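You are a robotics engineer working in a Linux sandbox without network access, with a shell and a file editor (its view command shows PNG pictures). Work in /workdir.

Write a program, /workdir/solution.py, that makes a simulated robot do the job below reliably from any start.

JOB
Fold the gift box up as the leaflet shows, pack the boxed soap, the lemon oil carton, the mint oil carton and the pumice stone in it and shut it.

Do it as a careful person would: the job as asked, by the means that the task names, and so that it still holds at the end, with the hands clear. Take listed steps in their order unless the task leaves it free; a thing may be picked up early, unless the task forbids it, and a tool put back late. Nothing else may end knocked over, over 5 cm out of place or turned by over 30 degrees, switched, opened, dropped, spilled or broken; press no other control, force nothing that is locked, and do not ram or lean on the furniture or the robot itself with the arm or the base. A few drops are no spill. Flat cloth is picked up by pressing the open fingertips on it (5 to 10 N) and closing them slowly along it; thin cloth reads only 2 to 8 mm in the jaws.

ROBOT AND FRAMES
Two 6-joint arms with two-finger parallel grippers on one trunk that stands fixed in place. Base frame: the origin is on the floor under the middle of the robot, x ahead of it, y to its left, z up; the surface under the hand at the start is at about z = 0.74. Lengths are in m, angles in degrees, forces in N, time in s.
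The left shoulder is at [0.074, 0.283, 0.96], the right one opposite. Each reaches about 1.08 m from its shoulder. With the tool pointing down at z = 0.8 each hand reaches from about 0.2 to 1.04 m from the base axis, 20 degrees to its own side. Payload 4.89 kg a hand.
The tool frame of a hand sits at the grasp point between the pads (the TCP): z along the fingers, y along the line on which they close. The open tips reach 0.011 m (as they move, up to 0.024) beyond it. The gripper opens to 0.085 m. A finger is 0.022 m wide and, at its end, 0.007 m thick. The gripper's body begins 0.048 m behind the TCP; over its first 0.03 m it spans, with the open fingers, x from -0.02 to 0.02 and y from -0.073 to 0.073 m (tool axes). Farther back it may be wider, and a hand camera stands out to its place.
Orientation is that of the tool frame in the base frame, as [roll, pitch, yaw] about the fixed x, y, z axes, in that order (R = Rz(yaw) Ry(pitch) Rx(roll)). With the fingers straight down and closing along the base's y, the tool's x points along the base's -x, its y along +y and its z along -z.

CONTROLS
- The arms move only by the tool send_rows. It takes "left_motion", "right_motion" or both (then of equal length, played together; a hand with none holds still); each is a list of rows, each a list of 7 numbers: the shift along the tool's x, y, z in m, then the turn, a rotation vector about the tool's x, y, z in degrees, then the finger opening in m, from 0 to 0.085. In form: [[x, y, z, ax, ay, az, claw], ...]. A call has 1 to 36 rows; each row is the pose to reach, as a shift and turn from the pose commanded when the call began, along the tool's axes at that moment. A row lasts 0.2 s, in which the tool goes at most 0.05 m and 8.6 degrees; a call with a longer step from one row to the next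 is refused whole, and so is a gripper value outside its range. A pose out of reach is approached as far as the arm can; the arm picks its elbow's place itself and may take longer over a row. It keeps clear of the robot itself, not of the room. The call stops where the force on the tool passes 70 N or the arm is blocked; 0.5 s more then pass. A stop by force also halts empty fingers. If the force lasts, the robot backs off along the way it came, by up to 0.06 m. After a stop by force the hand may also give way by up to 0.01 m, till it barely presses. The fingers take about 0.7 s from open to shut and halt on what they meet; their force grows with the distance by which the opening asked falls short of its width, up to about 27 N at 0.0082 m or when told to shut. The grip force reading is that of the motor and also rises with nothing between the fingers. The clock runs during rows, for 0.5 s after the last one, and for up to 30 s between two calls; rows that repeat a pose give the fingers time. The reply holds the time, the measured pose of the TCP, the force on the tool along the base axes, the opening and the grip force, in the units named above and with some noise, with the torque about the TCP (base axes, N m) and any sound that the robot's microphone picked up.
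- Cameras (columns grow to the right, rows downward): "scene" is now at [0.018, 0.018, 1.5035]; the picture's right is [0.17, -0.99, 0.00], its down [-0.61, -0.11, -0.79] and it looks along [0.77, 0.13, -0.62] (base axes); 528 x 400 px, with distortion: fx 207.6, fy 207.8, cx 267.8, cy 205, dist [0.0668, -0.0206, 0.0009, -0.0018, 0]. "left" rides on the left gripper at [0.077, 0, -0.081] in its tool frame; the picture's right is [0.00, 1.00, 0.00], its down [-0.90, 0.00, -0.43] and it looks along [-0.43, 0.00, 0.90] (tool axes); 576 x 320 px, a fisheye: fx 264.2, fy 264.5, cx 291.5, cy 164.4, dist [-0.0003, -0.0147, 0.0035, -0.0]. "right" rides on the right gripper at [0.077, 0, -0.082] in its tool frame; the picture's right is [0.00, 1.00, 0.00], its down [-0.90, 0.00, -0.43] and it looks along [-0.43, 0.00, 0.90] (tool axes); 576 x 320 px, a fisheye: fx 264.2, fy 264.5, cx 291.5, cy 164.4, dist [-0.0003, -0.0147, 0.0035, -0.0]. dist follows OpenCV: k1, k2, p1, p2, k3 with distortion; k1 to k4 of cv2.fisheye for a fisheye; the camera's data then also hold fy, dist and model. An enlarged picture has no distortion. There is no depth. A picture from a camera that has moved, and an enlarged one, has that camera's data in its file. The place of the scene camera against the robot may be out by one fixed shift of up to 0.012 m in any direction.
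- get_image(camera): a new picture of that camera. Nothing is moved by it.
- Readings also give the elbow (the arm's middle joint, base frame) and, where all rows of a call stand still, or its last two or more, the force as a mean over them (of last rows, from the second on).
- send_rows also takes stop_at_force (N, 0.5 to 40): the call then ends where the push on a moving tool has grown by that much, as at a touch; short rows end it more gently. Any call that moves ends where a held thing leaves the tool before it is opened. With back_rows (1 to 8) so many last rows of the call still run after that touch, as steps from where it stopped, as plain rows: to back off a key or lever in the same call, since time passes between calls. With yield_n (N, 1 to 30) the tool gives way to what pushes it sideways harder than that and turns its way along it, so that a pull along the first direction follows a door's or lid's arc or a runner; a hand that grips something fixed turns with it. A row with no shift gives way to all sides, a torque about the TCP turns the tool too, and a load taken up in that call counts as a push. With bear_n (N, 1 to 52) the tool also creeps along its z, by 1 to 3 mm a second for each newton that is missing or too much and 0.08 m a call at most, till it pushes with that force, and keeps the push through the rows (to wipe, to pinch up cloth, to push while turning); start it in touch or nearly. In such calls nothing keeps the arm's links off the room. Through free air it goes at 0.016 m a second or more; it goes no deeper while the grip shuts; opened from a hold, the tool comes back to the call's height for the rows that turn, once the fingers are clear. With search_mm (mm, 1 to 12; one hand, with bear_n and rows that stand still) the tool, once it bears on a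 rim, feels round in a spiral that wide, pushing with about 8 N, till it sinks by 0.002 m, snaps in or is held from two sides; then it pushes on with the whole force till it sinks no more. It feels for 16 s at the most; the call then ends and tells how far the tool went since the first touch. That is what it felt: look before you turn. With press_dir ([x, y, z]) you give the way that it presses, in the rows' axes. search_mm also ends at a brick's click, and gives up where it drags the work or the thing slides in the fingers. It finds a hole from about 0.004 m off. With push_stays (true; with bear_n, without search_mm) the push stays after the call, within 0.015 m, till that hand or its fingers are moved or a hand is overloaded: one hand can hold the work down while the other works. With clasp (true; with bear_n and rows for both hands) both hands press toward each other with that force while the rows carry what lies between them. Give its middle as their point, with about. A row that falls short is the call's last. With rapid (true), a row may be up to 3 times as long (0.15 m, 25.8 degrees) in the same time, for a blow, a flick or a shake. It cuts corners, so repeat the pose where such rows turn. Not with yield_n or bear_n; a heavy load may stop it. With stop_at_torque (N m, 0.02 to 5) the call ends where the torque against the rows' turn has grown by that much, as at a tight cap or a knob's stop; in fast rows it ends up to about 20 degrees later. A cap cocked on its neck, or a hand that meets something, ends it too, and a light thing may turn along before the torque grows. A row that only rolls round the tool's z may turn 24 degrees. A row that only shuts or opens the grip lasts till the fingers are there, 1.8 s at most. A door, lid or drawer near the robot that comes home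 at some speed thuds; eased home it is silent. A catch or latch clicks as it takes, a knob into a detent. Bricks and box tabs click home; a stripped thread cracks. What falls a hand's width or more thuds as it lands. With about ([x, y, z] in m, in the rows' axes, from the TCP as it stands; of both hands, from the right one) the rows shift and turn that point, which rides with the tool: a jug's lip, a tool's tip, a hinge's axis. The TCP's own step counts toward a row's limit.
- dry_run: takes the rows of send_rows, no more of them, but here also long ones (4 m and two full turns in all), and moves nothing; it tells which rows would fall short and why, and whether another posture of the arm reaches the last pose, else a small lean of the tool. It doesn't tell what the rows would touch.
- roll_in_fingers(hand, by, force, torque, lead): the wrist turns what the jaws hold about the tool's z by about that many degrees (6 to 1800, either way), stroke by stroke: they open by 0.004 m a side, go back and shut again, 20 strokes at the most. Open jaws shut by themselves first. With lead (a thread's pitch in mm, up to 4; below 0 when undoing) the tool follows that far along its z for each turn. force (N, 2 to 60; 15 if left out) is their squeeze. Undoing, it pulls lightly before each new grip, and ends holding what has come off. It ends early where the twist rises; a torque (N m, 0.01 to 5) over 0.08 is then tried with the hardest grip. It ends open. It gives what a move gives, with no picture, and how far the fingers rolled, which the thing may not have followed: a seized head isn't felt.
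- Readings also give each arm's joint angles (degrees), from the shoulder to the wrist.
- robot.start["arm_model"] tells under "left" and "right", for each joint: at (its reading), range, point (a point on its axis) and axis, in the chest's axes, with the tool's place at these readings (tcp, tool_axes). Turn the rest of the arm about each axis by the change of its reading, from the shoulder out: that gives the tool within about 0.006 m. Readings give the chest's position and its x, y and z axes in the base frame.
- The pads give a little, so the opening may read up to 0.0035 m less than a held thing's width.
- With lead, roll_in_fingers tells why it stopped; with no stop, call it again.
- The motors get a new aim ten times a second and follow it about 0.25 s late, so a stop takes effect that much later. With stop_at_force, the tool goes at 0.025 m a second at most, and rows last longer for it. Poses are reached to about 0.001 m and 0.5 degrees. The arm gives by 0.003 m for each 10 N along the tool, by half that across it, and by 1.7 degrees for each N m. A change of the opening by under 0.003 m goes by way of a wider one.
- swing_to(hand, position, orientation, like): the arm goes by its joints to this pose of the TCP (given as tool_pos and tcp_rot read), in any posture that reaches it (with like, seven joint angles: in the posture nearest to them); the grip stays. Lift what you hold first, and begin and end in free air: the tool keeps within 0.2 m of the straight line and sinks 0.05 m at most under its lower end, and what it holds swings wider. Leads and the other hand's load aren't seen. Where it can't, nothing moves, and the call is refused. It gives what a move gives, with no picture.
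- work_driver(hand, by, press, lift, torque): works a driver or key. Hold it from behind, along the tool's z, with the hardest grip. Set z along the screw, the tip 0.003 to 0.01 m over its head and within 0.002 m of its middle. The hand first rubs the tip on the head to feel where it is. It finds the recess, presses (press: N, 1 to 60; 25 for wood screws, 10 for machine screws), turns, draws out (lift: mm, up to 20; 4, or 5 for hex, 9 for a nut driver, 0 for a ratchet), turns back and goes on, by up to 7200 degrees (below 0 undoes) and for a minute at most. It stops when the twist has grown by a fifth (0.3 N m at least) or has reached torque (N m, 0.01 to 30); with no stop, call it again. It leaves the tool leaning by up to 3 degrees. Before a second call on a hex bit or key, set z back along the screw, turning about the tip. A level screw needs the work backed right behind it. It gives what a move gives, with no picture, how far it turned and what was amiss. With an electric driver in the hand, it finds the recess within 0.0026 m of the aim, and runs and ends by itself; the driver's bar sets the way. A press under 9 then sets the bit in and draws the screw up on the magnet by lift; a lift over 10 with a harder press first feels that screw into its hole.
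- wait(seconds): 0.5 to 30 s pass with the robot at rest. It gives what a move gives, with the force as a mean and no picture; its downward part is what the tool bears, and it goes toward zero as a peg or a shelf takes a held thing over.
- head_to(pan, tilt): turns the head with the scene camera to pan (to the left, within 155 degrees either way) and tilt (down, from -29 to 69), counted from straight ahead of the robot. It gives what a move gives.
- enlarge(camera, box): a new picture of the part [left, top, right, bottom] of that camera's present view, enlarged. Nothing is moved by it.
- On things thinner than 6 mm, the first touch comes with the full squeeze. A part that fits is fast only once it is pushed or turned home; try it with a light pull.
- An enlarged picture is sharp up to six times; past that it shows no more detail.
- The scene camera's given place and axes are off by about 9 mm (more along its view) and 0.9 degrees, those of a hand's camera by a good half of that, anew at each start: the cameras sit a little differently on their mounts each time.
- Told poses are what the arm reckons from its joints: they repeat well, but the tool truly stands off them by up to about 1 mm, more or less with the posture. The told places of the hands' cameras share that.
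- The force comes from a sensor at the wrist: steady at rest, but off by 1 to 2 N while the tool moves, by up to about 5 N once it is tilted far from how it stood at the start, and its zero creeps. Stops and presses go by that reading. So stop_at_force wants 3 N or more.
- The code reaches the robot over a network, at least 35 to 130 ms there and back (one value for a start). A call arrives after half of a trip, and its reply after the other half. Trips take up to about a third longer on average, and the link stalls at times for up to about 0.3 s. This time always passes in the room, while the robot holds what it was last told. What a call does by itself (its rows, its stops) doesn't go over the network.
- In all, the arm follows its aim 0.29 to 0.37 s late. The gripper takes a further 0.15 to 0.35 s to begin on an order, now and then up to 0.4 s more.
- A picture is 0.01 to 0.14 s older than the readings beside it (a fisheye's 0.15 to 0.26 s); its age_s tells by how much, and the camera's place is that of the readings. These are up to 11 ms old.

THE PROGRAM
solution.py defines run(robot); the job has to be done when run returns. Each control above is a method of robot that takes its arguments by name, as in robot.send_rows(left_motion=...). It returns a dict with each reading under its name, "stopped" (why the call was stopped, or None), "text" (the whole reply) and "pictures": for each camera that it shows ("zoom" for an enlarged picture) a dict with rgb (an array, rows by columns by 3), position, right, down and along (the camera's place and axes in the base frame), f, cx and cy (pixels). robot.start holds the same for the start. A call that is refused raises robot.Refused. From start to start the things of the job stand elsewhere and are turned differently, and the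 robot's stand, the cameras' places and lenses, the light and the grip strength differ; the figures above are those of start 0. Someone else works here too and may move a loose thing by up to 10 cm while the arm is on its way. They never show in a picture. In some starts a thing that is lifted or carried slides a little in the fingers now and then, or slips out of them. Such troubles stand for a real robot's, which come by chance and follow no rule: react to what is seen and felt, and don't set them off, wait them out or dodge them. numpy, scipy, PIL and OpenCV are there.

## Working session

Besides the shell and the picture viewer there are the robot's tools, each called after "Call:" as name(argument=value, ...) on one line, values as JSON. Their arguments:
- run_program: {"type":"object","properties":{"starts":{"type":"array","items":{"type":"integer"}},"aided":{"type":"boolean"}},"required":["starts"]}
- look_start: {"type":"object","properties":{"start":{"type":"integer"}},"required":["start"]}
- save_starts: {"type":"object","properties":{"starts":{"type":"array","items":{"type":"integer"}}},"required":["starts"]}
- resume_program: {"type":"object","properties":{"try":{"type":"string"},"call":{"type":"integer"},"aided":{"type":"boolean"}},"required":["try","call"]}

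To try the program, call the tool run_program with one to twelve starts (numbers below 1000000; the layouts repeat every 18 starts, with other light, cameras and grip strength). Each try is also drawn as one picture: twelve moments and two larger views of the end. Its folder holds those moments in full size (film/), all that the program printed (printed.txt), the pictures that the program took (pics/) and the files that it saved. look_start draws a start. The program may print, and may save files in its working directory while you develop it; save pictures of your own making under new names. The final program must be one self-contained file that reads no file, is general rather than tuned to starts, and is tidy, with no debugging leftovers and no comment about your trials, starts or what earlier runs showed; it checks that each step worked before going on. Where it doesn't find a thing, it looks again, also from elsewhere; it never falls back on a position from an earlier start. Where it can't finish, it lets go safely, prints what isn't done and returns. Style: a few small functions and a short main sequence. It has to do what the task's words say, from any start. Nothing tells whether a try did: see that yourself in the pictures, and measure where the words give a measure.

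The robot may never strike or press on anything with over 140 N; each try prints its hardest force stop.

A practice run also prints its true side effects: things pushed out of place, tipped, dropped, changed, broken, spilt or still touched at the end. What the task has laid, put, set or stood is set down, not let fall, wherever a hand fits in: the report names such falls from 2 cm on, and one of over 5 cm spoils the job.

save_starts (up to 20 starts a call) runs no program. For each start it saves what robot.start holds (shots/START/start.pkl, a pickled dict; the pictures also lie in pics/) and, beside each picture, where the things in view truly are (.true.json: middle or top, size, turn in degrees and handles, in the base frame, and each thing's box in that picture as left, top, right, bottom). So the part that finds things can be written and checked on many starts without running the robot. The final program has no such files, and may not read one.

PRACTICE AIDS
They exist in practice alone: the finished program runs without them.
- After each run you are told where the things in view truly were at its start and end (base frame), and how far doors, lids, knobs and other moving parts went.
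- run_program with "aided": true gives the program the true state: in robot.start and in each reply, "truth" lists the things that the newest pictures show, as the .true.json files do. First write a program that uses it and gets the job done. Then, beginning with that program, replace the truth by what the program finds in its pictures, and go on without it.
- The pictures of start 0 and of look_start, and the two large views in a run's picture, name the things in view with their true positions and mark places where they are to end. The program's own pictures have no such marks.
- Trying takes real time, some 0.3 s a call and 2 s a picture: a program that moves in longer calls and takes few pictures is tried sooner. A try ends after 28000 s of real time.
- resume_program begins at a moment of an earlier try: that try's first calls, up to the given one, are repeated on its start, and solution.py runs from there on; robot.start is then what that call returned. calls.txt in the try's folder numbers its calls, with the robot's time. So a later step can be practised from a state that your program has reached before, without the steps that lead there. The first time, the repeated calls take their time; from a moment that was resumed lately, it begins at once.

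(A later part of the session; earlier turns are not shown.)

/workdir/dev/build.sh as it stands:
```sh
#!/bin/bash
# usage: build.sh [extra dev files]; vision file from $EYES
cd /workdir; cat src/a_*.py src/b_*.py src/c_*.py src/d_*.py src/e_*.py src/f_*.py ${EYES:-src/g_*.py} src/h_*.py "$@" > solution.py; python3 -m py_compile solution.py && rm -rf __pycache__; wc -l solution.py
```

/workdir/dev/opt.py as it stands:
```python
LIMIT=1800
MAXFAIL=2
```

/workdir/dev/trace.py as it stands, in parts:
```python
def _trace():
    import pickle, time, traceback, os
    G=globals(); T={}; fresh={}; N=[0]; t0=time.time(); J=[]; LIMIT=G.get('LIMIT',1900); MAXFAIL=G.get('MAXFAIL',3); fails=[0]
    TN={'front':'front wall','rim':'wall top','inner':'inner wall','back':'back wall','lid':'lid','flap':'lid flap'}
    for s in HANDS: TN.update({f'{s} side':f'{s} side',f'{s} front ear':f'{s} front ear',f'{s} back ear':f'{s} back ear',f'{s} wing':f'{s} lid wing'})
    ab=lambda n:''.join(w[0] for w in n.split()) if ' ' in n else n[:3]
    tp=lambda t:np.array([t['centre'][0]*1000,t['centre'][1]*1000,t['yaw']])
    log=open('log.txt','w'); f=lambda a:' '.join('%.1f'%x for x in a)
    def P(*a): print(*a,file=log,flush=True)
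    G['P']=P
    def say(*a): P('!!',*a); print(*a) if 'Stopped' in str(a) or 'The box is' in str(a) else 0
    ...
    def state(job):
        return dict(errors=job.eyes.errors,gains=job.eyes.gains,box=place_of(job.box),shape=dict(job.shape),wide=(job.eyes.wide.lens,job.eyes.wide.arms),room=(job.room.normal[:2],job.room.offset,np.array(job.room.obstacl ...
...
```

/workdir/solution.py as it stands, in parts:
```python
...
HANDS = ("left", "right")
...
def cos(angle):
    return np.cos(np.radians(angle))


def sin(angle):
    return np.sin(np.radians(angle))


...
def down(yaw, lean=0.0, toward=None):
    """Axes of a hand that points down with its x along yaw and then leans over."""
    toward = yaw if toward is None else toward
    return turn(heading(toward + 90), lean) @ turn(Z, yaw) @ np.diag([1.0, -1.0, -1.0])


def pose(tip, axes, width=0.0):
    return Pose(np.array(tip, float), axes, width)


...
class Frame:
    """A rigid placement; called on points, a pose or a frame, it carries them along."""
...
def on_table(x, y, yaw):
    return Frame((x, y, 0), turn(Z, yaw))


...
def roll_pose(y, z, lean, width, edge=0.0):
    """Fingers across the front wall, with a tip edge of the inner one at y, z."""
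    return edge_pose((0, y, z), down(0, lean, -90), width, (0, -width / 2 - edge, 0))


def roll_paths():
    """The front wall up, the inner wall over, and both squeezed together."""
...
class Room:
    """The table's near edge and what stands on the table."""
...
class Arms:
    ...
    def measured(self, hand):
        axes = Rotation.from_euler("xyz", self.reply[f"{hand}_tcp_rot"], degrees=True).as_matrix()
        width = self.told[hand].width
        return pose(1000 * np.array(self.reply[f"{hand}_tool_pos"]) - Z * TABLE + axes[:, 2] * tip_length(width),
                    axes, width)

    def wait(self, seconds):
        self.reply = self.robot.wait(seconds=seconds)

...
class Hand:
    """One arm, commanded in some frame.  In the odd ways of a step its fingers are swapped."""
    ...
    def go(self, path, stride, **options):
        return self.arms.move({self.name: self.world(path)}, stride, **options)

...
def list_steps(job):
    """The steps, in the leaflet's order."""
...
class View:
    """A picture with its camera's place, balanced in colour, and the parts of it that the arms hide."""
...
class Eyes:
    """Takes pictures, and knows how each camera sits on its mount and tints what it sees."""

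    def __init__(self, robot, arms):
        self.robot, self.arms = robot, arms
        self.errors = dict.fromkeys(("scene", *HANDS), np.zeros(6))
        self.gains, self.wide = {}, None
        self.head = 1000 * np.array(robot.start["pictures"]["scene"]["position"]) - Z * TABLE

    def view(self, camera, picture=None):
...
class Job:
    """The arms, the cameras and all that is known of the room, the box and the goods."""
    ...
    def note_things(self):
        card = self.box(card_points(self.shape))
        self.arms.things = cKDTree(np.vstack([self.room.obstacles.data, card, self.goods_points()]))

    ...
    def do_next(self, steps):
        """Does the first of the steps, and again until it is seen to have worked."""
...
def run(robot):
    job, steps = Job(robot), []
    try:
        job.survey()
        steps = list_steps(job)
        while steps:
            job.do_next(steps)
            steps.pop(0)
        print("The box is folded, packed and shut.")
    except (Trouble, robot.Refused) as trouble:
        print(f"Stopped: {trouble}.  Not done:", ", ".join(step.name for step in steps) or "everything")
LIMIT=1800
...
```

```bash
cd /workdir; cat runs/047_start5/log.txt | cut -c1-220 | sed -n '/== #119/,$p'; echo; cat runs/047_start10/log.txt | cut -c1-220 | sed -n '/roll the inner/,/== .*wing/p' | head -40; cat dev/ops3.py | sed -n '/def roll/,/^def [a-qs-z]/p'
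```

```text
== #119 real 604 cpu 27 fold the front 13 right 0 -8.4 -4.9 to 30 lean 28
     #120 361s n24 l 28.0 16.2 90.6 w0.0 F 0.6 -2.2 0.2   fro=0
  glance True err -1.4 2.0 0.1
     #122 365s n10 l -7.9 -4.8 13.1 w0.0 F 1.3 -2.5 0.3   fro=0
     #123 367s n5 l -7.4 -4.6 8.2 w0.0 F -2.1 -1.9 16.2   fro=0
     #124 370s n9 r -0.5 -184.5 86.4 w40.0 F -0.2 -0.9 -0.3   fro=0
     #125 371s n4 r -0.0 -185.2 6.7 w40.0 F 0.1 -0.6 0.1   fro=0
     #126 373s n4 r -0.0 -184.5 -0.1 w40.0 F 0.7 -0.8 0.2 stopped in row 4 (right hand): the force on the tool changed by as much as was asked; the commanded pose now l  fro=0
     #127 374s n1 r 0.6 -184.6 0.4 w40.0 F 0.0 -1.0 -0.2   fro=0
     #128 376s n11 r 0.9 -177.0 0.9 w40.0 F 0.5 -2.1 -0.1 stopped in row 8 (right hand): the force on the tool changed by as much as was asked; the commanded pose now l  fro=0
     #129 379s n10 r -0.5 -175.0 4.3 w39.6 F -0.0 -12.5 0.8   fro=3
     #130 382s n11 r -0.3 -144.1 40.7 w40.0 F -1.4 -6.0 0.5   fro=29
     #131 384s n7 r 0.1 -81.3 76.7 w39.6 F 0.1 -3.1 1.3   fro=86
     #132 386s n8 r -0.1 -129.0 105.9 w40.0 F -0.9 -1.7 0.0   fro=41
     #133 389s n10 r 71.1 -309.7 257.8 w85.2 F -0.4 -0.5 -0.2   fro=41
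     #134 395s n25 l -211.0 235.0 249.8 w85.2 F 0.5 0.9 0.3   fro=41
  look #137 at 651.9 227.6 -1.1 err -2.1 1.6 -0.1 fit 0.92 fro=43/41 ls=82/82 lfe=87/87 lbe=87/84 rs=83/83 rfe=87/85 rbe=87/84
== #137 real 669 cpu 29 roll the inner wall in 13 right 0 -35.0 22.3 to 90 lean 28
     #138 399s n11 l -34.4 63.4 90.8 w0.0 F 0.7 0.9 1.2   fro=41 ls=82 rs=83 lfe=87 rfe=85
  glance True err -2.1 1.6 -0.1
     #140 403s n10 l -34.6 22.5 13.1 w0.0 F 1.2 0.9 1.0   fro=41 rim=1 ls=82 rs=83 lfe=87 rfe=85
     #141 405s n5 l -34.6 22.4 7.9 w0.0 F -2.1 0.2 14.4   fro=41 rim=1 ls=82 rs=83 lfe=87 rfe=85
     #142 408s n14 r 0.7 -197.3 80.6 w39.6 F -1.3 -2.6 0.5   fro=41 rim=1 inn=1 ls=82 rs=83 lfe=87 rfe=85
     #143 410s n3 r 0.5 -188.6 24.8 w39.6 F -1.1 -2.1 0.2   fro=41 rim=1 inn=1 ls=82 rs=83 lfe=87 rfe=85
     #144 414s n17 r 0.3 -94.1 68.0 w39.6 F -0.2 -3.8 0.6   fro=89 rim=5 inn=4 ls=82 rs=83 lfe=89 rfe=89
     #145 418s n15 r 0.7 -61.9 51.5 w40.0 F -0.4 -2.6 6.1   fro=92 rim=59 inn=13 ls=82 rs=82 lfe=104 rfe=106
     #146 426s n36 r 1.7 -65.3 18.5 w20.0 F -0.2 -0.3 3.1   fro=88 rim=96 inn=62 ls=90 rs=90 lfe=90 rfe=90
     #147 427s n3 r 1.5 -65.6 16.9 w19.6 F 3.7 5.7 2.1   fro=88 rim=95 inn=64 ls=90 rs=90 lfe=90 rfe=90
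     #148 429s n5 r 1.2 -65.6 17.0 w19.6 F 3.4 5.1 2.6   fro=88 rim=94 inn=65 ls=90 rs=90 lfe=90 rfe=90
     #149 431s n5 r 1.0 -65.4 18.9 w30.0 F 0.9 0.6 2.0   fro=88 rim=91 inn=56 ls=90 rs=90 lfe=90 rfe=90
     #150 435s n8 r 0.5 -68.8 52.7 w0.0 F 0.8 -0.6 1.3   fro=50 rim=69 inn=43 ls=83 rs=84 lfe=87 rfe=85
     #151 438s n15 r 0.4 -66.8 45.3 w0.0 F -4.4 -1.9 16.2   fro=50 rim=74 inn=48 ls=90 rs=90 lfe=96 rfe=92
     #152 440s n3 r -0.2 -69.1 90.6 w0.0 F -0.1 -1.2 -0.7   fro=50 rim=55 inn=36 ls=83 rs=84 lfe=87 rfe=85
     #153 443s n14 r 74.9 -306.4 257.7 w85.2 F -0.1 -0.7 -0.1   fro=50 rim=55 inn=36 ls=83 rs=84 lfe=87 rfe=85
     #154 446s n12 l -212.4 232.5 250.9 w85.2 F 0.1 1.1 0.2   fro=50 rim=55 inn=36 ls=83 rfe=85
  look #157 at 652.5 229.6 -1.2 err -1.5 2.6 -0.2 fit 0.89 fro=62/50 rim=42/55 inn=46/36 ls=84/83 lfe=57/87 lbe=87/84 rs=85/84 rfe=57/85 rbe=87/84
== #157 real 762 cpu 30 roll the inner wall in 13 right 0 -35.0 22.3 to 90 lean 28
     #158 451s n11 l -36.4 63.9 89.8 w0.0 F 0.7 0.4 0.8   fro=50 inn=36 ls=83 rs=84 lfe=87
  glance True err -1.5 2.6 -0.2
     #160 455s n10 l -34.7 22.8 14.2 w0.0 F 1.5 1.0 0.9   fro=50 rim=55 inn=36 ls=83 rs=84 lfe=87 rfe=85
     #161 457s n5 l -34.8 22.8 7.9 w0.0 F -1.6 0.2 13.0   fro=50 rim=55 inn=36 ls=83 rs=84 lfe=87 rfe=85
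     #162 460s n14 r -1.1 -197.6 80.3 w40.4 F -1.2 -1.5 0.6   fro=50 rim=55 inn=36 ls=83 rs=84 lfe=87 rfe=85
     #163 462s n3 r 0.2 -188.4 24.7 w40.4 F -1.2 -1.6 0.9   fro=50 rim=55 inn=36 ls=83 rs=84 lfe=87 rfe=85
     #164 466s n17 r 0.7 -94.1 67.9 w40.4 F -0.7 -1.7 0.0   fro=50 rim=55 inn=35 ls=83 rs=84 lfe=87 rfe=85
     #165 470s n15 r 0.8 -62.5 49.3 w40.4 F 1.0 -2.7 3.2   fro=47 rim=72 inn=41 ls=83 rs=84 lfe=88 rfe=85
     #166 477s n36 r 0.9 -69.5 42.0 w20.4 F -9.1 -16.3 50.9   fro=45 rim=100 inn=19 ls=89 rs=90 lfe=104 rfe=103
     #167 479s n3 r 1.2 -70.1 40.5 w20.4 F -8.6 -12.0 47.5   fro=44 rim=100 inn=19 ls=90 rs=90 lfe=102 rfe=100
     #168 481s n5 r 1.3 -70.5 40.4 w20.4 F -8.9 -13.0 47.1   fro=44 rim=100 inn=19 ls=90 rs=90 lfe=102 rfe=100
     #169 484s n5 r 1.3 -72.7 42.6 w30.0 F -0.3 -1.4 2.1   fro=32 rim=76 inn=40 ls=83 rs=84 lfe=85 rfe=83
     #170 487s n8 r 0.2 -67.7 53.5 w0.0 F -2.5 -0.3 1.7   fro=35 rim=67 inn=40 ls=83 rs=84 lfe=87 rfe=85
     #171 491s n15 r 0.7 -66.4 2.3 w0.0 F -0.1 1.3 3.6   fro=6 rim=112 inn=69 ls=82 rs=84 lfe=90 rfe=95
     #172 493s n5 r 0.9 -69.3 99.8 w0.0 F 0.6 -0.9 -0.4   fro=28 rim=61 inn=37 ls=66 rs=83 lfe=87 rfe=85
     #173 496s n14 r 73.7 -306.5 258.4 w85.2 F -0.5 -0.7 0.1   fro=28 rim=61 inn=37 ls=66 rs=83 lfe=87 rfe=85
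     #174 500s n12 l -215.4 229.5 249.8 w85.2 F 0.7 1.1 0.8   fro=28 rim=61 inn=37 ls=66 rfe=85
!! Stopped: the box is not to be made out.  Not done: roll the inner wall in, fold the left wing, fold the right wing, fold the flap, raise the back wall, pack the boxed soap, pack the lemon oil carton, pack the mint oil

== #137 real 704 cpu 29 roll the inner wall in 15 left 0 26.6 27.1 to 30 lean 28
     #138 383s n11 r 62.7 47.8 90.3 w0.0 F 0.2 -0.5 -1.4   fro=40 rim=1 ls=82 rs=83 rfe=83
  glance True err 1.1 0.3 -0.3
     #140 387s n10 r 27.1 27.3 13.3 w0.0 F 0.1 -0.4 -1.0   fro=40 rim=1 ls=82 rs=83 lfe=85 rfe=83
     #141 389s n5 r 27.3 27.2 6.6 w0.0 F 2.3 -3.9 13.7   fro=40 rim=1 ls=82 rs=83 lfe=85 rfe=83
     #142 396s n32 l 0.9 -197.0 81.4 w39.9 F -3.8 -0.3 2.4   fro=40 rim=1 inn=1 ls=82 rs=83 lfe=85 rfe=83
     #143 397s n3 l -0.1 -188.5 25.1 w39.9 F -2.9 -0.0 2.8   fro=40 rim=1 inn=1 ls=82 rs=83 lfe=85 rfe=83
     #144 402s n17 l -0.3 -93.6 67.9 w39.9 F -1.4 -2.5 1.9   fro=88 rim=5 inn=4 ls=81 rs=82 lfe=89 rfe=89
     #145 405s n15 l 0.3 -61.3 51.7 w40.5 F -1.5 -1.8 8.1   fro=92 rim=58 inn=13 ls=81 rs=81 lfe=105 rfe=106
     #146 409s n36 l -0.2 -57.4 33.6 w34.8 F -1.3 -0.1 4.2 stopped in row 16 (left hand): the held thing left the tool; the commanded pose is now the measured one  fro=88 rim=97 inn=20 ls=90 rs=90 lfe=90 rfe=90
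     #147 412s n25 l 0.4 -58.1 18.1 w29.9 F -1.0 2.6 0.1 stopped in row 10 (left hand): the held thing left the tool; the commanded pose is now the measured one  fro=89 rim=97 inn=44 ls=90 rs=90 lfe=90 rfe=90
     #148 413s n16 l 0.3 -59.8 19.1 w39.3 F -1.4 0.9 3.5 stopped in row 4 (left hand): the held thing left the tool; the commanded pose is now the measured one  fro=89 rim=96 inn=40 ls=90 rs=90 lfe=90 rfe=90
     #149 417s n13 l 0.3 -65.6 16.6 w15.6 F 1.4 8.6 5.1   fro=89 rim=78 inn=90 ls=88 rs=88 lfe=90 rfe=90
     #150 418s n5 l 0.3 -68.5 16.7 w9.2 F -0.6 5.8 6.5   fro=90 rim=72 inn=108 ls=88 rs=88 lfe=90 rfe=90
     #151 422s n5 l 0.4 -68.4 16.4 w29.9 F -0.4 1.0 0.4   fro=90 rim=76 inn=102 ls=88 rs=88 lfe=90 rfe=90
     #152 425s n8 l 0.5 -68.8 51.3 w0.0 F -0.9 0.6 1.0   fro=90 rim=77 inn=102 ls=88 rs=88 lfe=90 rfe=90
     #153 428s n15 l -0.3 -66.9 45.9 w0.0 F -1.8 -0.8 17.3  click, click fro=91 rim=83 inn=96 ls=89 rs=89 lfe=91 rfe=91
     #154 430s n3 l 0.3 -69.1 93.3 w0.0 F -1.1 0.6 0.4   fro=89 rim=83 inn=96 ls=89 rs=89 lfe=90 rfe=90
     #155 437s n31 l -244.5 -200.7 256.5 w84.8 F -0.6 0.8 1.3   fro=89 rim=83 inn=96 ls=89 rs=89 lfe=90 rfe=90
     #156 440s n13 r 314.9 -24.8 246.4 w85.2 F -0.4 -0.4 -0.9   fro=89 rim=83 inn=96 ls=89 rs=89 lfe=90 rfe=90
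  look #159 at 714.0 216.5 -90.2 err 0.0 0.5 -0.2 fit 0.98 fro=87/89 rim=87/83 inn=93/96 ls=90/89 lfe=81/90 lbe=87/85 rs=90/89 rfe=81/90 rbe=84/85
== #159 real 825 cpu 31 fold the left wing 19 left 0 -7.1 159.1 to -30 lean 42
def roll(A,h):
    def pose(v,z,lean,w,edge=0,u=0):
        """inner finger's tip edge (0 pad side, 7 back side) at v,z"""
        R=down(0,lean,-90); y=rot([1,0,0],lean)@np.array([0,1.,0])
        return (np.array([u,v,z])-y*(w/2+edge),R,w)
    A.run({h:[((0,-150,45),down(-90,30,-90),40),pose(-150,45,30,40,7)]}); A.show('back',h)
    A.run({h:[pose(-71.6-80*cosd(a)-1.5,1.4+80*sind(a),30,40,7) for a in (35,45,55,65,75,85,92)]},v=8); A.show('up',h)
    for th in (15,30,45,60,70,80):
        c=np.interp(th,[45,80],[2,-2])
        A.run({h:[pose(-71.6+c+39*sind(th)-1.4*cosd(th),44.4+39*cosd(th)+1.4*sind(th),np.interp(th,[15,80],[30,10]),40,7)]},v=4); A.show(str(th),h)
    for v,z,lean,o in ((-42,44,8,80),(-42,38,4,80),(-42,32,0,80),(-42,26,0,77),(-43,20,0,75),(-44,15,0,74),(-48,13,0,73),(-52,13,0,73),(-56,14,0,73),(-60,15,0,73),(-64,16,0,73)):
        A.run({h:[pose(v,z,lean,v+o)]+[(None,)]*2},v=4); A.show(f'{v} {z}'+' w %.1f f %.1f'%(A.r[h+'_width']*1000,A.r[h+'_finger_force']),h)
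    A.zoom((0,-50,30),110)
    A.run({h:[(None,None,0)]*6}); A.show('shut w %.1f'%(A.r[h+'_width']*1000),h)
    A.run({h:[(None,None,30)]*5+[((0,-68,90),None,30)]}); A.show('rel',h); A.zoom((0,-50,30),110)
```

```bash
cd /workdir; for s in 0 1 2 3 4 6 13; do echo "--- $s"; cat runs/047_start$s/log.txt | cut -c1-200 | sed -n '/== .*roll the inner/,/look/p' | head -22 | grep -v "n1 \|^$" | tail -17; done; grep -h "look" runs/047_start*/log.txt | grep "fro=[345]" | grep -v "rim" | cut -c1-200 | head -20
```

```text
--- 0
     #142 406s n12 r 0.0 -196.5 81.1 w40.0 F 2.9 -0.1 0.5   fro=41 rim=1 inn=1 ls=82 rs=83 lfe=86 rfe=85
     #143 407s n3 r 0.2 -188.1 24.6 w40.0 F 3.0 0.1 0.2   fro=41 rim=1 inn=1 ls=82 rs=83 lfe=86 rfe=85
     #144 411s n17 r -0.1 -94.0 67.6 w40.0 F 3.3 -1.5 0.7   fro=88 rim=5 inn=4 ls=82 rs=82 lfe=89 rfe=89
     #145 415s n15 r 0.4 -62.0 50.8 w40.8 F 1.2 -0.6 5.6   fro=92 rim=58 inn=13 ls=81 rs=82 lfe=104 rfe=105
     #146 423s n36 r 0.4 -63.9 16.7 w20.4 F 4.6 6.0 1.0   fro=88 rim=96 inn=62 ls=90 rs=90 lfe=90 rfe=90
     #147 424s n3 r 0.3 -64.4 15.3 w20.4 F 3.0 10.1 -1.5   fro=88 rim=96 inn=63 ls=90 rs=90 lfe=90 rfe=90
     #148 426s n5 r 0.3 -64.9 15.4 w20.0 F 2.4 9.1 -1.1   fro=88 rim=95 inn=64 ls=90 rs=90 lfe=90 rfe=90
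     #149 428s n5 r -0.0 -64.4 16.6 w30.0 F 1.3 1.4 1.8   fro=88 rim=90 inn=58 ls=90 rs=90 lfe=89 rfe=90
     #150 432s n8 r 0.1 -67.9 53.0 w0.0 F 0.0 0.0 1.0   fro=50 rim=69 inn=43 ls=83 rs=84 lfe=86 rfe=85
     #151 436s n15 r 0.1 -66.6 44.9 w0.0 F -2.4 -0.8 16.4   fro=50 rim=73 inn=49 ls=90 rs=90 lfe=92 rfe=90
     #152 437s n3 r -0.1 -68.8 91.4 w0.0 F 0.4 0.5 -0.1   fro=50 rim=55 inn=36 ls=83 rs=84 lfe=86 rfe=85
     #153 440s n11 r 144.2 -280.3 257.4 w85.3 F 2.0 0.4 -0.9   fro=50 rim=55 inn=36 ls=83 rs=84 lfe=86 rfe=85
     #154 444s n17 l -209.1 235.7 249.2 w85.3 F -0.1 0.1 0.6   fro=50 rim=55 inn=36 ls=83 rfe=85
  look #157 at 659.8 221.2 -1.0 err -0.2 0.2 -0.0 fit 0.89 fro=60/50 rim=42/55 inn=46/36 ls=89/83 lfe=57/86 lbe=84/84 rs=83/84 rfe=60/85 rbe=90/86
== #157 real 816 cpu 32 roll the inner wall in 17 right 0 -4.1 24.9 to 60 lean 42
     #158 449s n16 l 25.1 75.4 81.6 w0.0 F -1.7 2.6 0.2   fro=50 inn=36 ls=83 rs=84 rfe=85
  glance True err -0.2 0.2 -0.0
--- 1
  glance True err -1.2 -1.3 0.1
     #194 470s n10 l 3.9 25.5 15.5 w0.0 F 1.4 -2.0 2.0   fro=40 rim=1 ls=82 rs=82 lfe=83 rfe=86
     #195 472s n5 l 3.8 25.8 9.6 w0.0 F 1.1 -4.1 14.0   fro=40 rim=1 ls=82 rs=82 lfe=83 rfe=86
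     #196 476s n13 r 1.3 -198.2 80.1 w39.6 F 0.2 -2.9 0.1   fro=40 rim=1 inn=1 ls=82 rs=82 lfe=83 rfe=86
     #197 478s n3 r 0.4 -188.0 24.2 w39.6 F 0.2 -2.8 0.2   fro=40 rim=1 inn=1 ls=82 rs=82 lfe=83 rfe=86
     #198 482s n17 r 0.6 -94.0 67.7 w39.6 F -0.4 -4.5 0.2   fro=87 rim=5 inn=4 ls=80 rs=81 lfe=89 rfe=89
     #199 485s n15 r -0.2 -61.7 51.9 w40.0 F 1.5 -2.4 7.0   fro=93 rim=56 inn=13 ls=80 rs=81 lfe=107 rfe=109
     #200 494s n36 r -0.2 -62.8 16.8 w19.2 F -1.5 6.8 -1.6   fro=88 rim=90 inn=72 ls=91 rs=91 lfe=90 rfe=90
     #201 496s n3 r 0.3 -64.7 16.4 w15.2 F -1.1 7.0 -1.7   fro=89 rim=76 inn=92 ls=90 rs=91 lfe=90 rfe=90
     #202 498s n5 r 0.4 -67.3 16.9 w9.2 F -0.8 4.3 -0.2   fro=90 rim=71 inn=109 ls=89 rs=89 lfe=90 rfe=90
     #203 500s n5 r 0.5 -68.5 16.3 w30.4 F 0.7 0.5 -0.0   fro=90 rim=78 inn=101 ls=89 rs=89 lfe=90 rfe=90
     #204 503s n8 r 0.4 -68.3 52.6 w0.0 F 0.8 -0.6 0.1   fro=89 rim=79 inn=100 ls=89 rs=89 lfe=90 rfe=90
     #205 507s n15 r 0.4 -67.1 45.6 w0.0 F 3.1 -2.3 17.1  click, click fro=91 rim=83 inn=96 ls=89 rs=89 lfe=91 rfe=91
     #206 508s n3 r -0.3 -68.8 91.1 w0.0 F 0.6 -0.5 -0.5   fro=89 rim=84 inn=95 ls=89 rs=89 lfe=90 rfe=90
     #207 511s n12 r 304.7 -85.8 255.8 w84.8 F 0.7 0.5 -0.4   fro=89 rim=84 inn=95 ls=89 rs=89 lfe=90 rfe=90
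     #208 516s n19 l -276.8 -152.9 249.6 w85.2 F -0.9 -0.5 -0.5   fro=89 rim=84 inn=95 ls=89 rs=89 lfe=90 rfe=90
  look #211 at 674.0 202.9 -79.6 err -1.0 -2.1 0.4 fit 0.97 fro=87/89 rim=86/84 inn=93/95 ls=89/89 lfe=78/90 lbe=87/85 rs=90/89 rfe=81/90 rbe=87/86
--- 2
     #143 421s n14 r 0.1 -197.3 80.9 w40.4 F -2.1 -0.8 -0.1   fro=41 rim=1 inn=1 ls=83 rs=82 lfe=86 rfe=84
     #144 422s n3 r 0.2 -188.2 24.4 w40.8 F -2.5 -0.7 0.2   fro=41 rim=1 inn=1 ls=83 rs=82 lfe=86 rfe=84
     #145 426s n17 r 0.3 -93.6 67.5 w40.4 F -1.5 -1.8 0.0   fro=89 rim=4 inn=4 ls=83 rs=82 lfe=89 rfe=89
     #146 430s n15 r 0.9 -61.0 51.1 w41.2 F -0.9 -1.6 5.5   fro=92 rim=59 inn=13 ls=82 rs=82 lfe=107 rfe=105
     #147 438s n36 r 0.4 -63.9 16.7 w20.4 F 1.5 6.6 0.1   fro=88 rim=96 inn=62 ls=91 rs=92 lfe=90 rfe=90
     #148 439s n3 r -0.1 -65.0 15.1 w20.4 F 1.2 10.3 -2.1   fro=88 rim=95 inn=64 ls=91 rs=91 lfe=90 rfe=90
     #149 441s n5 r -0.0 -65.2 15.1 w20.0 F 0.8 9.4 -2.1   fro=88 rim=94 inn=65 ls=91 rs=91 lfe=90 rfe=90
     #150 443s n5 r -0.2 -64.8 16.5 w30.8 F 0.6 1.1 1.8   fro=88 rim=91 inn=57 ls=91 rs=91 lfe=90 rfe=90
     #151 446s n8 r 0.3 -68.3 53.2 w0.0 F 0.8 0.6 1.1   fro=50 rim=69 inn=42 ls=83 rs=84 lfe=86 rfe=85
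     #152 450s n15 r 0.2 -66.7 45.1 w0.0 F -2.4 -0.1 16.1   fro=49 rim=74 inn=48 ls=90 rs=90 lfe=93 rfe=90
     #153 452s n3 r 0.4 -68.6 91.0 w0.0 F -0.0 0.7 -0.5   fro=50 rim=55 inn=35 ls=83 rs=84 lfe=86 rfe=85
     #154 455s n13 r 59.4 -311.0 255.9 w85.2 F -1.3 -0.4 0.5   fro=50 rim=55 inn=35 ls=83 rs=84 lfe=86 rfe=85
     #155 458s n12 l -202.9 240.3 249.6 w84.8 F 0.7 -0.8 -0.2   fro=50 rim=55 inn=35 ls=83 rfe=84
  look #158 at 651.9 201.2 -1.2 err -1.1 0.2 -0.2 fit 0.95 fro=60/50 rim=41/55 inn=45/35 ls=84/83 lfe=57/86 lbe=87/86 rs=84/84 rfe=57/84 rbe=87/85
== #158 real 780 cpu 33 roll the inner wall in 13 right 0 -35.0 22.3 to 90 lean 28
     #159 463s n11 l -35.0 65.1 90.0 w0.0 F 0.5 -0.8 0.0   fro=50 inn=35 ls=83 rs=84 lfe=86
  glance True err -1.1 0.2 -0.2
--- 3
     #163 438s n12 l 0.9 -196.2 80.9 w40.0 F -0.3 1.1 -0.3   fro=39 rim=1 inn=1 ls=83 rs=82 lfe=84 rfe=86
     #164 439s n3 l 0.4 -188.6 24.8 w40.0 F -0.2 0.6 -0.1   fro=39 rim=1 inn=1 ls=83 rs=82 lfe=84 rfe=86
     #165 444s n17 l 0.6 -93.6 67.9 w39.7 F -0.5 -1.5 -1.5   fro=90 rim=5 inn=4 ls=82 rs=82 lfe=90 rfe=90
     #166 447s n15 l -0.5 -61.8 51.5 w40.3 F -1.6 -0.4 4.7   fro=92 rim=59 inn=13 ls=81 rs=82 lfe=106 rfe=106
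     #167 455s n36 l -0.8 -65.7 18.1 w20.5 F -1.5 -0.8 1.7   fro=89 rim=97 inn=61 ls=90 rs=90 lfe=90 rfe=90
     #168 456s n3 l -0.4 -66.6 16.8 w19.2 F -2.3 1.2 0.7   fro=88 rim=92 inn=67 ls=90 rs=90 lfe=90 rfe=90
     #169 458s n5 l -0.3 -67.1 16.9 w18.9 F -2.5 1.4 0.8   fro=88 rim=89 inn=72 ls=90 rs=90 lfe=90 rfe=90
     #170 461s n5 l 0.1 -67.0 17.2 w30.4 F 0.0 1.7 0.3   fro=87 rim=84 inn=66 ls=89 rs=89 lfe=89 rfe=89
     #171 464s n8 l 0.6 -67.3 53.4 w0.0 F 0.8 0.2 1.0   fro=52 rim=65 inn=47 ls=84 rs=84 lfe=84 rfe=86
     #172 468s n15 l -0.3 -67.3 45.6 w0.0 F 3.8 3.7 16.8   fro=51 rim=67 inn=55 ls=90 rs=90 lfe=87 rfe=88
     #173 469s n3 l 0.5 -67.9 90.9 w0.0 F 1.0 0.2 -1.8   fro=51 rim=55 inn=40 ls=83 rs=84 lfe=84 rfe=86
     #174 473s n14 l 275.3 -154.4 256.6 w84.9 F 0.1 0.5 -1.0   fro=51 rim=55 inn=40 ls=83 rs=84 lfe=84 rfe=86
     #175 477s n18 r -93.0 300.0 243.6 w85.3 F -0.2 -1.0 -0.9   inn=40 rs=84 rfe=86
  look #178 at 773.4 344.4 165.7 err -1.6 0.4 -0.3 fit 0.91 fro=54/51 rim=48/55 inn=52/40 ls=85/83 lfe=72/84 lbe=87/84 rs=85/84 rfe=72/86 rbe=90/86
== #178 real 820 cpu 39 roll the inner wall in 20 left 0 -4.1 24.9 to 60 lean 42
     #179 482s n17 r 26.6 75.1 81.0 w0.0 F -0.3 0.2 0.8   fro=50 inn=40 ls=83 rs=84 rfe=86
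  glance True err -1.6 0.4 -0.3
--- 4
     #142 416s n12 r 0.2 -196.8 82.0 w40.4 F -0.1 0.5 -0.2   fro=41 rim=1 inn=1 ls=82 rs=82 lfe=85 rfe=86
     #143 417s n3 r -0.3 -188.7 24.7 w40.4 F 0.6 -0.2 0.1   fro=41 rim=1 inn=1 ls=82 rs=82 lfe=85 rfe=86
     #144 421s n17 r -0.0 -94.3 68.0 w40.0 F 0.5 -2.5 0.2   fro=89 rim=5 inn=4 ls=82 rs=82 lfe=89 rfe=89
     #145 425s n15 r 0.5 -62.1 51.2 w40.8 F -0.4 -1.2 6.4   fro=92 rim=59 inn=13 ls=81 rs=81 lfe=106 rfe=106
     #146 433s n36 r 1.1 -64.6 17.5 w20.4 F 2.5 0.5 3.1   fro=88 rim=96 inn=62 ls=90 rs=90 lfe=90 rfe=90
     #147 434s n3 r 0.9 -65.9 16.3 w18.4 F 3.8 4.3 0.4   fro=88 rim=88 inn=74 ls=89 rs=89 lfe=90 rfe=90
     #148 436s n5 r 0.9 -66.4 16.5 w17.3 F 3.4 3.8 0.5   fro=88 rim=83 inn=82 ls=89 rs=89 lfe=90 rfe=89
     #149 439s n5 r 0.8 -66.0 17.2 w30.0 F 0.1 0.7 1.8   fro=87 rim=79 inn=72 ls=88 rs=88 lfe=89 rfe=89
     #150 442s n8 r -0.2 -68.1 53.3 w0.0 F -0.1 -0.3 2.0   fro=51 rim=62 inn=50 ls=83 rs=83 lfe=85 rfe=86
     #151 446s n15 r 0.6 -66.8 45.1 w0.0 F -3.4 -1.2 16.4   fro=51 rim=65 inn=57 ls=90 rs=90 lfe=90 rfe=91
     #152 448s n3 r -0.3 -69.3 91.4 w0.0 F -1.0 -0.6 -0.1   fro=50 rim=55 inn=44 ls=83 rs=83 lfe=85 rfe=86
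     #153 451s n11 r 144.7 -281.5 256.1 w85.2 F -0.2 -0.1 0.0   fro=50 rim=55 inn=44 ls=83 rs=83 lfe=85 rfe=86
     #154 455s n17 l -208.5 236.4 251.7 w84.8 F -0.3 -0.4 -1.2   fro=50 rim=55 inn=44 ls=83 rfe=86
  look #157 at 663.9 225.8 -0.6 err 1.9 0.8 0.4 fit 0.78 fro=67/50 rim=44/55 inn=46/44 ls=87/83 lfe=72/85 lbe=84/84 rs=82/83 rfe=81/86 rbe=87/85
== #157 real 870 cpu 36 roll the inner wall in 18 right 0 -4.1 24.9 to 60 lean 42
     #158 460s n16 l 24.3 76.5 79.8 w0.0 F 0.0 0.0 2.4   fro=50 inn=44 ls=83 rs=83 rfe=86
  glance True err 1.9 0.8 0.4
--- 6
     #142 413s n12 r 0.2 -197.3 80.6 w40.4 F -0.3 0.8 0.3   fro=41 rim=1 inn=1 ls=82 rs=83 lfe=86 rfe=86
     #143 414s n3 r 0.1 -188.8 24.0 w40.4 F -0.1 0.5 -0.1   fro=41 rim=1 inn=1 ls=82 rs=83 lfe=86 rfe=86
     #144 419s n17 r 0.5 -93.6 68.5 w40.0 F 0.6 -0.8 -0.3   fro=89 rim=5 inn=4 ls=82 rs=83 lfe=89 rfe=89
     #145 422s n15 r 0.6 -61.4 51.5 w40.4 F -0.5 -0.4 5.2   fro=92 rim=60 inn=13 ls=82 rs=82 lfe=104 rfe=106
     #146 431s n36 r 1.0 -65.0 19.8 w19.2 F 1.8 0.5 3.7   fro=88 rim=95 inn=64 ls=90 rs=90 lfe=90 rfe=90
     #147 432s n3 r 1.1 -65.4 18.4 w18.5 F 2.0 5.2 2.0   fro=88 rim=91 inn=70 ls=90 rs=90 lfe=90 rfe=90
     #148 434s n5 r 1.1 -65.5 18.4 w17.9 F 1.7 4.8 2.0   fro=88 rim=90 inn=72 ls=90 rs=90 lfe=90 rfe=90
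     #149 436s n5 r 1.4 -64.4 19.6 w30.0 F 0.3 1.0 2.2   fro=87 rim=85 inn=62 ls=90 rs=90 lfe=89 rfe=89
     #150 440s n8 r -0.0 -67.9 54.0 w0.0 F -0.7 0.7 1.9   fro=52 rim=65 inn=45 ls=83 rs=84 lfe=86 rfe=86
     #151 443s n15 r 0.1 -67.0 45.5 w0.0 F -2.5 0.2 16.4   fro=50 rim=70 inn=52 ls=90 rs=90 lfe=90 rfe=89
     #152 444s n3 r 0.2 -68.9 91.4 w0.0 F -0.4 0.3 0.0   fro=50 rim=55 inn=39 ls=83 rs=84 lfe=86 rfe=86
     #153 447s n11 r 149.0 -277.9 256.5 w85.2 F -0.0 1.3 0.3   fro=50 rim=55 inn=39 ls=83 rs=84 lfe=86 rfe=86
     #154 451s n12 l -211.7 233.5 249.6 w85.2 F 0.9 0.5 -0.5   fro=50 rim=55 inn=39 ls=83 rfe=86
  look #157 at 656.7 227.8 -1.5 err -1.3 1.8 -0.5 fit 0.82 fro=66/50 rim=44/55 inn=47/39 ls=85/83 lfe=57/86 lbe=87/85 rs=83/84 rfe=57/86 rbe=87/84
== #157 real 843 cpu 34 roll the inner wall in 12 right 0 -35.0 22.3 to 90 lean 28
     #158 455s n11 l -34.9 64.0 90.1 w0.0 F 0.9 0.6 -0.1   fro=50 inn=39 ls=83 rs=84 lfe=86
  glance True err -1.3 1.8 -0.5
--- 13
     #144 409s n12 r 0.8 -198.0 81.0 w40.5 F 1.9 -0.9 0.8   fro=40 rim=1 inn=1 ls=83 rs=84 rfe=87
     #145 410s n3 r 0.7 -189.0 23.7 w40.5 F 2.0 -0.6 1.4   fro=40 rim=1 inn=1 ls=83 rs=84 lfe=86 rfe=87
     #146 414s n17 r 0.6 -94.1 67.1 w40.1 F 2.6 -2.9 0.3   fro=89 rim=5 inn=4 ls=83 rs=84 lfe=90 rfe=90
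     #147 418s n15 r 0.2 -61.6 50.8 w40.8 F -0.7 -2.7 4.3   fro=91 rim=61 inn=13 ls=83 rs=84 lfe=100 rfe=101
     #148 426s n36 r -0.2 -64.9 17.9 w19.7 F -1.2 1.5 1.4   fro=88 rim=93 inn=67 ls=90 rs=90 lfe=90 rfe=90
     #149 427s n3 r -0.0 -65.3 16.4 w18.7 F -1.2 6.3 -1.0   fro=88 rim=90 inn=72 ls=90 rs=90 lfe=90 rfe=90
     #150 429s n5 r -0.1 -65.5 16.4 w18.4 F -0.7 5.8 -1.0   fro=88 rim=89 inn=73 ls=90 rs=90 lfe=90 rfe=90
     #151 432s n5 r 0.0 -64.9 17.4 w30.9 F 0.1 -0.2 1.7   fro=87 rim=85 inn=64 ls=90 rs=90 lfe=89 rfe=89
     #152 435s n8 r 0.9 -68.6 52.7 w0.0 F 0.7 -1.0 0.3   fro=51 rim=66 inn=46 ls=84 rs=85 lfe=86 rfe=87
     #153 439s n15 r 0.7 -66.4 45.3 w0.0 F 3.5 -3.2 16.6   fro=51 rim=70 inn=52 ls=90 rs=90 lfe=93 rfe=94
     #154 440s n3 r -0.4 -69.2 90.6 w0.0 F 0.0 -0.2 -0.6   fro=50 rim=55 inn=40 ls=84 rs=85 lfe=86 rfe=87
     #155 443s n12 r 294.6 -114.6 257.4 w85.3 F 2.0 0.1 -1.5   fro=50 rim=55 inn=40 ls=84 rs=84 rfe=87
     #156 448s n18 l -291.3 -121.5 249.6 w85.3 F 0.1 0.5 0.1   fro=50 rim=55 inn=40 ls=84 rs=84 lfe=86 rfe=87
  look #159 at 684.4 195.2 -74.9 err 0.4 -1.8 -0.9 fit 0.94 fro=50/50 rim=41/55 inn=50/40 ls=83/84 lfe=57/86 lbe=87/83 rs=85/84 rfe=57/87 rbe=87/86
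== #159 real 770 cpu 27 roll the inner wall in 29 right 0 39.1 24.9 to 120 lean 42
     #160 455s n17 l 9.4 76.2 81.1 w0.0 F -0.7 0.2 -1.0   inn=40 ls=84 rs=84 rfe=87
  glance True err 0.4 -1.8 -0.9
  look #137 at 658.7 219.6 -0.7 err 0.7 0.6 -0.7 fit 0.85 fro=42/41 ls=83/82 lfe=87/86 lbe=84/84 rs=83/83 rfe=84/85 rbe=90/86
  look #191 at 671.8 201.7 -79.9 err -1.2 -1.3 0.1 fit 0.96 fro=41/40 ls=83/82 lfe=84/83 lbe=87/85 rs=84/82 rfe=84/86 rbe=87/86
  look #137 at 713.1 218.3 -90.3 err 1.1 0.3 -0.3 fit 0.92 fro=41/40 ls=81/82 lfe=84/85 lbe=87/85 rs=87/83 rfe=81/83 rbe=84/85
  look #139 at 682.5 194.6 -74.8 err 1.5 -0.4 -0.8 fit 0.93 fro=41/40 ls=83/83 lfe=84/86 lbe=87/83 rs=84/82 rfe=87/87 rbe=87/86
  look #138 at 651.5 200.2 -0.6 err -1.5 1.2 0.4 fit 0.93 fro=42/41 ls=83/83 lfe=87/86 lbe=87/86 rs=83/82 rfe=84/84 rbe=87/85
  look #138 at 757.8 268.1 -104.3 err -0.2 -0.9 -0.3 fit 0.95 fro=41/40 ls=83/81 lfe=81/84 lbe=87/85 rs=79/82 rfe=84/86 rbe=90/86
  look #148 at 758.9 348.2 -149.4 err -2.1 -1.8 0.6 fit 0.95 fro=41/39 ls=83/83 lfe=81/84 lbe=87/85 rs=79/82 rfe=84/86 rbe=90/86
  look #158 at 778.4 348.6 165.4 err -2.6 -1.4 0.4 fit 0.97 fro=41/39 ls=83/83 lfe=81/84 lbe=87/85 rs=79/82 rfe=84/86 rbe=90/86
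  look #137 at 662.3 224.3 -0.5 err 1.3 1.3 0.5 fit 0.87 fro=42/41 ls=83/82 lfe=84/85 lbe=84/84 rs=81/82 rfe=87/86 rbe=87/85
  look #137 at 651.9 227.6 -1.1 err -2.1 1.6 -0.1 fit 0.92 fro=43/41 ls=82/82 lfe=87/87 lbe=87/84 rs=83/83 rfe=87/85 rbe=87/84
  look #137 at 656.6 225.5 -1.3 err -0.4 1.5 -0.3 fit 0.89 fro=42/41 ls=84/82 lfe=84/86 lbe=87/85 rs=82/83 rfe=84/86 rbe=87/84
  look #204 at 739.2 -283.9 -101.8 err -0.8 1.1 0.2 fit 0.97 fro=42/41 ls=84/82 lfe=84/85 lbe=84/85 rs=83/81 rfe=81/81 rbe=84/82
```

```bash
cd /workdir
cat > dev/resume.py <<'E'

def restore(robot):
    import pickle, base64, zlib
    S=pickle.loads(zlib.decompress(base64.b64decode(STATE)))
    first=robot.wait(seconds=0.5); first['pictures']={'scene':S['wide'][0]}
    robot.start=first
    job=Job(robot); e=job.eyes
    e.errors,e.gains=S['errors'],S['gains']
    e.wide=View('scene',S['wide'][0],e.errors['scene'],e.gains['scene'],S['wide'][1])
    job.room=Room(*S['room']); job.box=on_table(*S['box']); job.shape=S['shape']
    job.goods={n:Frame(*g) for n,g in S['goods'].items()}
    for h in HANDS:
        job.arms.told[h]=job.arms.told[h]._replace(width=globals().get('WIDTHS',S['widths'])[h]); job.arms.told[h]=job.arms.measured(h)
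    job.note_things(); JOBS.append(job)
    steps=list_steps(job); names=[s.name for s in steps]
    return job,steps[names.index(S['step']):]
def run(robot):
    job,steps=restore(robot)
    if 'experiment' in globals():
        JOBS[1:]=[steps[0]]
        return experiment(job,steps)
    try:
        while steps:
            job.do_next(steps); steps.pop(0)
        print("The box is done")
    except (Trouble, robot.Refused) as trouble: print(f"Stopped: {trouble}")
E
cat > dev/res.sh <<'E'
#!/bin/bash
# usage: res.sh runs/X/NNN_state.pkl [more files]
cd /workdir; p=$1; shift
python3 -c "
import sys,zlib,base64,os
print('STATE=%r'%base64.b64encode(zlib.compress(open('$p','rb').read())).decode())
print('N0=%d'%int(os.environ.get('N0',os.path.basename('$p')[:3])))" > /tmp/state.py
dev/build.sh dev/opt.py /tmp/state.py dev/resume.py "$@" dev/trace.py
E
chmod +x dev/res.sh
sed -i "s/N=\[0\]; t0=time.time(); J=\[\];/N=[G.get('N0',0)]; t0=time.time(); J=G['JOBS']=[];/" dev/trace.py
cat > dev/x_roll.py <<'E'
WIDTHS={'left':0,'right':40}
def experiment(job,steps):
    import os
    hand=Hand(job.arms,'right',job.box,0)
    approach, rise, over, squeeze = roll_paths()
    hand.go(rise, 8); hand.go(over, 4)
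    def sp(phi,r,w,lean=0):
        y,z=-65.2+r*cos(phi),45.5-r*sin(phi)
        return roll_pose(y,z,lean,w)
    for y,z,lean,w in ((-42,44,8,40),(-42,38,4,40),(-42,32,0,36),(-42,26,0,36),(-42,20,0,32),(-42,15,0,32),(-46,11,0,28),(-50,10,0,24)):
        hand.go([roll_pose(y,z,lean,w)]*2,4)
    def mid(y,z,w,lean=0): return pose((0,y,z),down(0,lean,-90),w)
    for y,z in ((-63,11),(-64,13),(-65,15),(-66,17),(-67,19),(-68,21)):
        hand.go([mid(y,z,0)]*4,4); P('force',job.arms.reply['right_finger_force'])
E
N0=143 dev/res.sh runs/047_start5/137_state.pkl dev/x_roll.py; sed -n 140,146p runs/047_start5/calls.txt | cut -c1-150
```

```text
1732 solution.py
140 403.0 s send_rows
141 404.8 s send_rows
142 408.3 s send_rows
143 409.7 s send_rows
144 413.9 s send_rows
145 417.6 s send_rows
146 425.6 s send_rows
```

Call:
resume_program(try="047_start5", call=143, aided=true)

```text
start 5: the program ran to its end; ended at 442 s after 18 calls; force stops 0; side effects: bath box is still touched; bath box front is still touched; bath box inner is still touched; picture: runs/048_start5/film.png
truly, at the start (base frame, m): gift box middle [0.738, 0.227, 0.741], turned -24.0 degrees; boxed soap middle [0.799, -0.144, 0.762], turned 70.0 degrees; gift box inside top [0.739, 0.229, 0.743], turned -24.0 degrees; lemon oil carton middle [0.903, -0.191, 0.764], turned 150.0 degrees; mint oil carton middle [0.943, -0.105, 0.764], turned 161.0 degrees; pumice stone middle [0.844, -0.044, 0.76], turned 146.0 degrees; gift box left side middle [0.635, 0.273, 0.741], turned to 0.0 degrees (shut 90.0, open 0.0); gift box left back ear middle [0.672, 0.357, 0.741], turned to 0.0 degrees (shut 90.0, open 0.0); gift box back wall middle [0.776, 0.313, 0.741], turned to -0.0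 degrees (shut 90.0, open 0.0); gift box left front ear middle [0.597, 0.186, 0.741], turned to -0.0 degrees (shut 90.0, open 0.0); gift box left lid wing middle [0.718, 0.437, 0.741], turned to 0.0 degrees (shut 90.0, open 0.0); gift box front wall middle [0.701, 0.142, 0.741], turned to -0.0 degrees (shut 90.0, open 0.0); gift box lid middle [0.812, 0.393, 0.741], turned to 0.0 degrees (shut 90.0, open 0.0); gift box wall top middle [0.691, 0.119, 0.741], turned to -0.0 degrees (shut 90.0, open 0.0); gift box inner wall middle [0.681, 0.097, 0.741], turned to 0.0 degrees (shut 90.0, open 0.0); gift box right side middle [0.842, 0.182, 0.741], turned to 0.0 degrees (shut 90.0, open 0.0)
truly, at the end (base frame, m): gift box middle [0.654, 0.227, 0.744], turned -1.0 degrees; boxed soap middle [0.799, -0.144, 0.762], turned 70.0 degrees; gift box inside top [0.654, 0.229, 0.745], turned -1.0 degrees; lemon oil carton middle [0.903, -0.191, 0.764], turned 150.0 degrees; mint oil carton middle [0.943, -0.105, 0.764], turned 161.0 degrees; pumice stone middle [0.844, -0.044, 0.76], turned 146.0 degrees; gift box wall top middle [0.653, 0.16, 0.79], turned to 70.2 degrees (shut 90.0, open 0.0); gift box inner wall middle [0.653, 0.162, 0.77], turned to 109.8 degrees (shut 90.0, open 0.0); gift box front wall middle [0.653, 0.156, 0.768], turned to 89.9 degrees (shut 90.0, open 0.0); gift box left back ear middle [0.588, 0.3, 0.764], turned to 83.9 degrees (shut 90.0, open 0.0); gift box left front ear middle [0.588, 0.16, 0.768], turned to 89.6 degrees (shut 90.0, open 0.0); gift box left side middle [0.562, 0.229, 0.765], turned to 88.2 degrees (shut 90.0, open 0.0); gift box right front ear middle [0.718, 0.158, 0.768], turned to 89.6 degrees (shut 90.0, open 0.0); gift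 box back wall middle [0.656, 0.32, 0.741], turned to 1.9 degrees (shut 90.0, open 0.0); gift box right back ear middle [0.723, 0.297, 0.764], turned to 84.1 degrees (shut 90.0, open 0.0); gift box right side middle [0.747, 0.226, 0.765], turned to 88.2 degrees (shut 90.0, open 0.0)
truly, parts that move: gift box left side turns from 90 (shut) to 0 (open) degrees: 0 at the start, 0 to 142.1 on the way, 88.2 at the end; gift box left back ear turns from 90 (shut) to 0 (open) degrees: 0 at the start, -16.8 to 148.8 on the way, 83.9 at the end; gift box back wall turns from 90 (shut) to 0 (open) degrees: -0 at the start, -0.2 to 1.9 on the way, 1.9 at the end; gift box left front ear turns from 90 (shut) to 0 (open) degrees: -0 at the start, -16.8 to 150.5 on the way, 89.6 at the end; gift box left lid wing turns from 90 (shut) to 0 (open) degrees: 0 at the start, 0 to 0 on the way, 0 at the end; gift box front wall turns from 90 (shut) to 0 (open) degrees: -0 at the start, -0 to 92.2 on the way, 89.9 at the end; gift box lid turns from 90 (shut) to 0 (open) degrees: 0 at the start, -0.1 to 0.2 on the way, -0 at the end; gift box wall top turns from 90 (shut) to 0 (open) degrees: -0 at the start, -0 to 98.5 on the way, 70.2 at the end
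last: None real 765
```

```bash
cd /workdir; cat runs/048_start5/log.txt | cut -c1-220
```

```text
     #145 415s n17 r 0.3 -94.4 68.0 w39.6 F -0.0 -3.9 -0.6   fro=89 rim=4 inn=4 ls=82 rs=83 lfe=89 rfe=89
     #146 419s n15 r 0.6 -61.1 51.3 w40.4 F -0.3 -2.6 6.0   fro=92 rim=59 inn=13 ls=82 rs=82 lfe=104 rfe=107
     #147 421s n3 r 0.7 -60.3 47.0 w40.8 F -1.6 -1.1 9.9   fro=92 rim=62 inn=20 ls=83 rs=83 lfe=105 rfe=105
     #148 422s n3 r 0.6 -59.5 44.0 w41.2 F -1.4 1.1 10.9   fro=91 rim=66 inn=26 ls=85 rs=85 lfe=105 rfe=105
     #149 423s n3 r 0.5 -59.4 35.1 w36.8 F 0.1 -1.0 4.2   fro=91 rim=90 inn=22 ls=90 rs=90 lfe=92 rfe=92
     #150 425s n3 r 0.7 -59.1 29.4 w37.2 F 0.5 0.3 5.3   fro=91 rim=98 inn=24 ls=90 rs=90 lfe=91 rfe=91
     #151 426s n3 r 0.7 -58.3 27.0 w34.4 F -3.2 -7.3 12.9   fro=91 rim=98 inn=30 ls=90 rs=90 lfe=91 rfe=90
     #152 428s n3 r 0.8 -58.8 22.6 w34.8 F -2.9 -6.7 14.1   fro=91 rim=98 inn=39 ls=90 rs=90 lfe=90 rfe=90
     #153 429s n3 r 1.3 -60.4 19.3 w42.4 F -0.6 -0.2 2.1 stopped in row 3 (right hand): the held thing left the tool; the commanded pose is now the measured one  fro=90 rim=96 inn=36 ls=90 rs=90 lfe=90 rfe=90
     #154 430s n3 r 1.4 -60.2 12.4 w29.2 F 0.8 -0.9 6.5   fro=89 rim=98 inn=49 ls=90 rs=90 lfe=90 rfe=90
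     #155 432s n2 r 1.1 -62.4 10.9 w24.4 F 0.0 -2.0 5.2   fro=89 rim=98 inn=57 ls=90 rs=90 lfe=90 rfe=90
     #156 433s n4 r 1.4 -64.5 11.1 w20.4 F 0.7 -5.1 3.5   fro=89 rim=88 inn=74 ls=89 rs=89 lfe=90 rfe=90
force 29.5
     #157 435s n4 r 1.4 -65.0 10.8 w19.2 F 3.2 -2.6 -0.6   fro=89 rim=84 inn=80 ls=89 rs=89 lfe=90 rfe=90
force 25.4
     #158 437s n4 r 1.5 -67.8 12.2 w12.8 F 1.9 -5.0 -3.1   fro=90 rim=70 inn=105 ls=88 rs=88 lfe=90 rfe=90
force 25.2
     #159 439s n4 r 1.4 -68.7 12.6 w9.2 F 2.8 -6.0 -6.2   fro=90 rim=71 inn=109 ls=88 rs=88 lfe=90 rfe=90
force 29.8
     #160 440s n4 r 1.3 -68.7 13.6 w9.2 F 3.5 -3.5 -8.0   fro=90 rim=71 inn=109 ls=88 rs=88 lfe=90 rfe=90
force 29.0
     #161 442s n4 r 0.9 -68.8 15.7 w9.6 F 1.8 0.8 -10.5   fro=90 rim=70 inn=110 ls=88 rs=88 lfe=90 rfe=90
force 29.9
```

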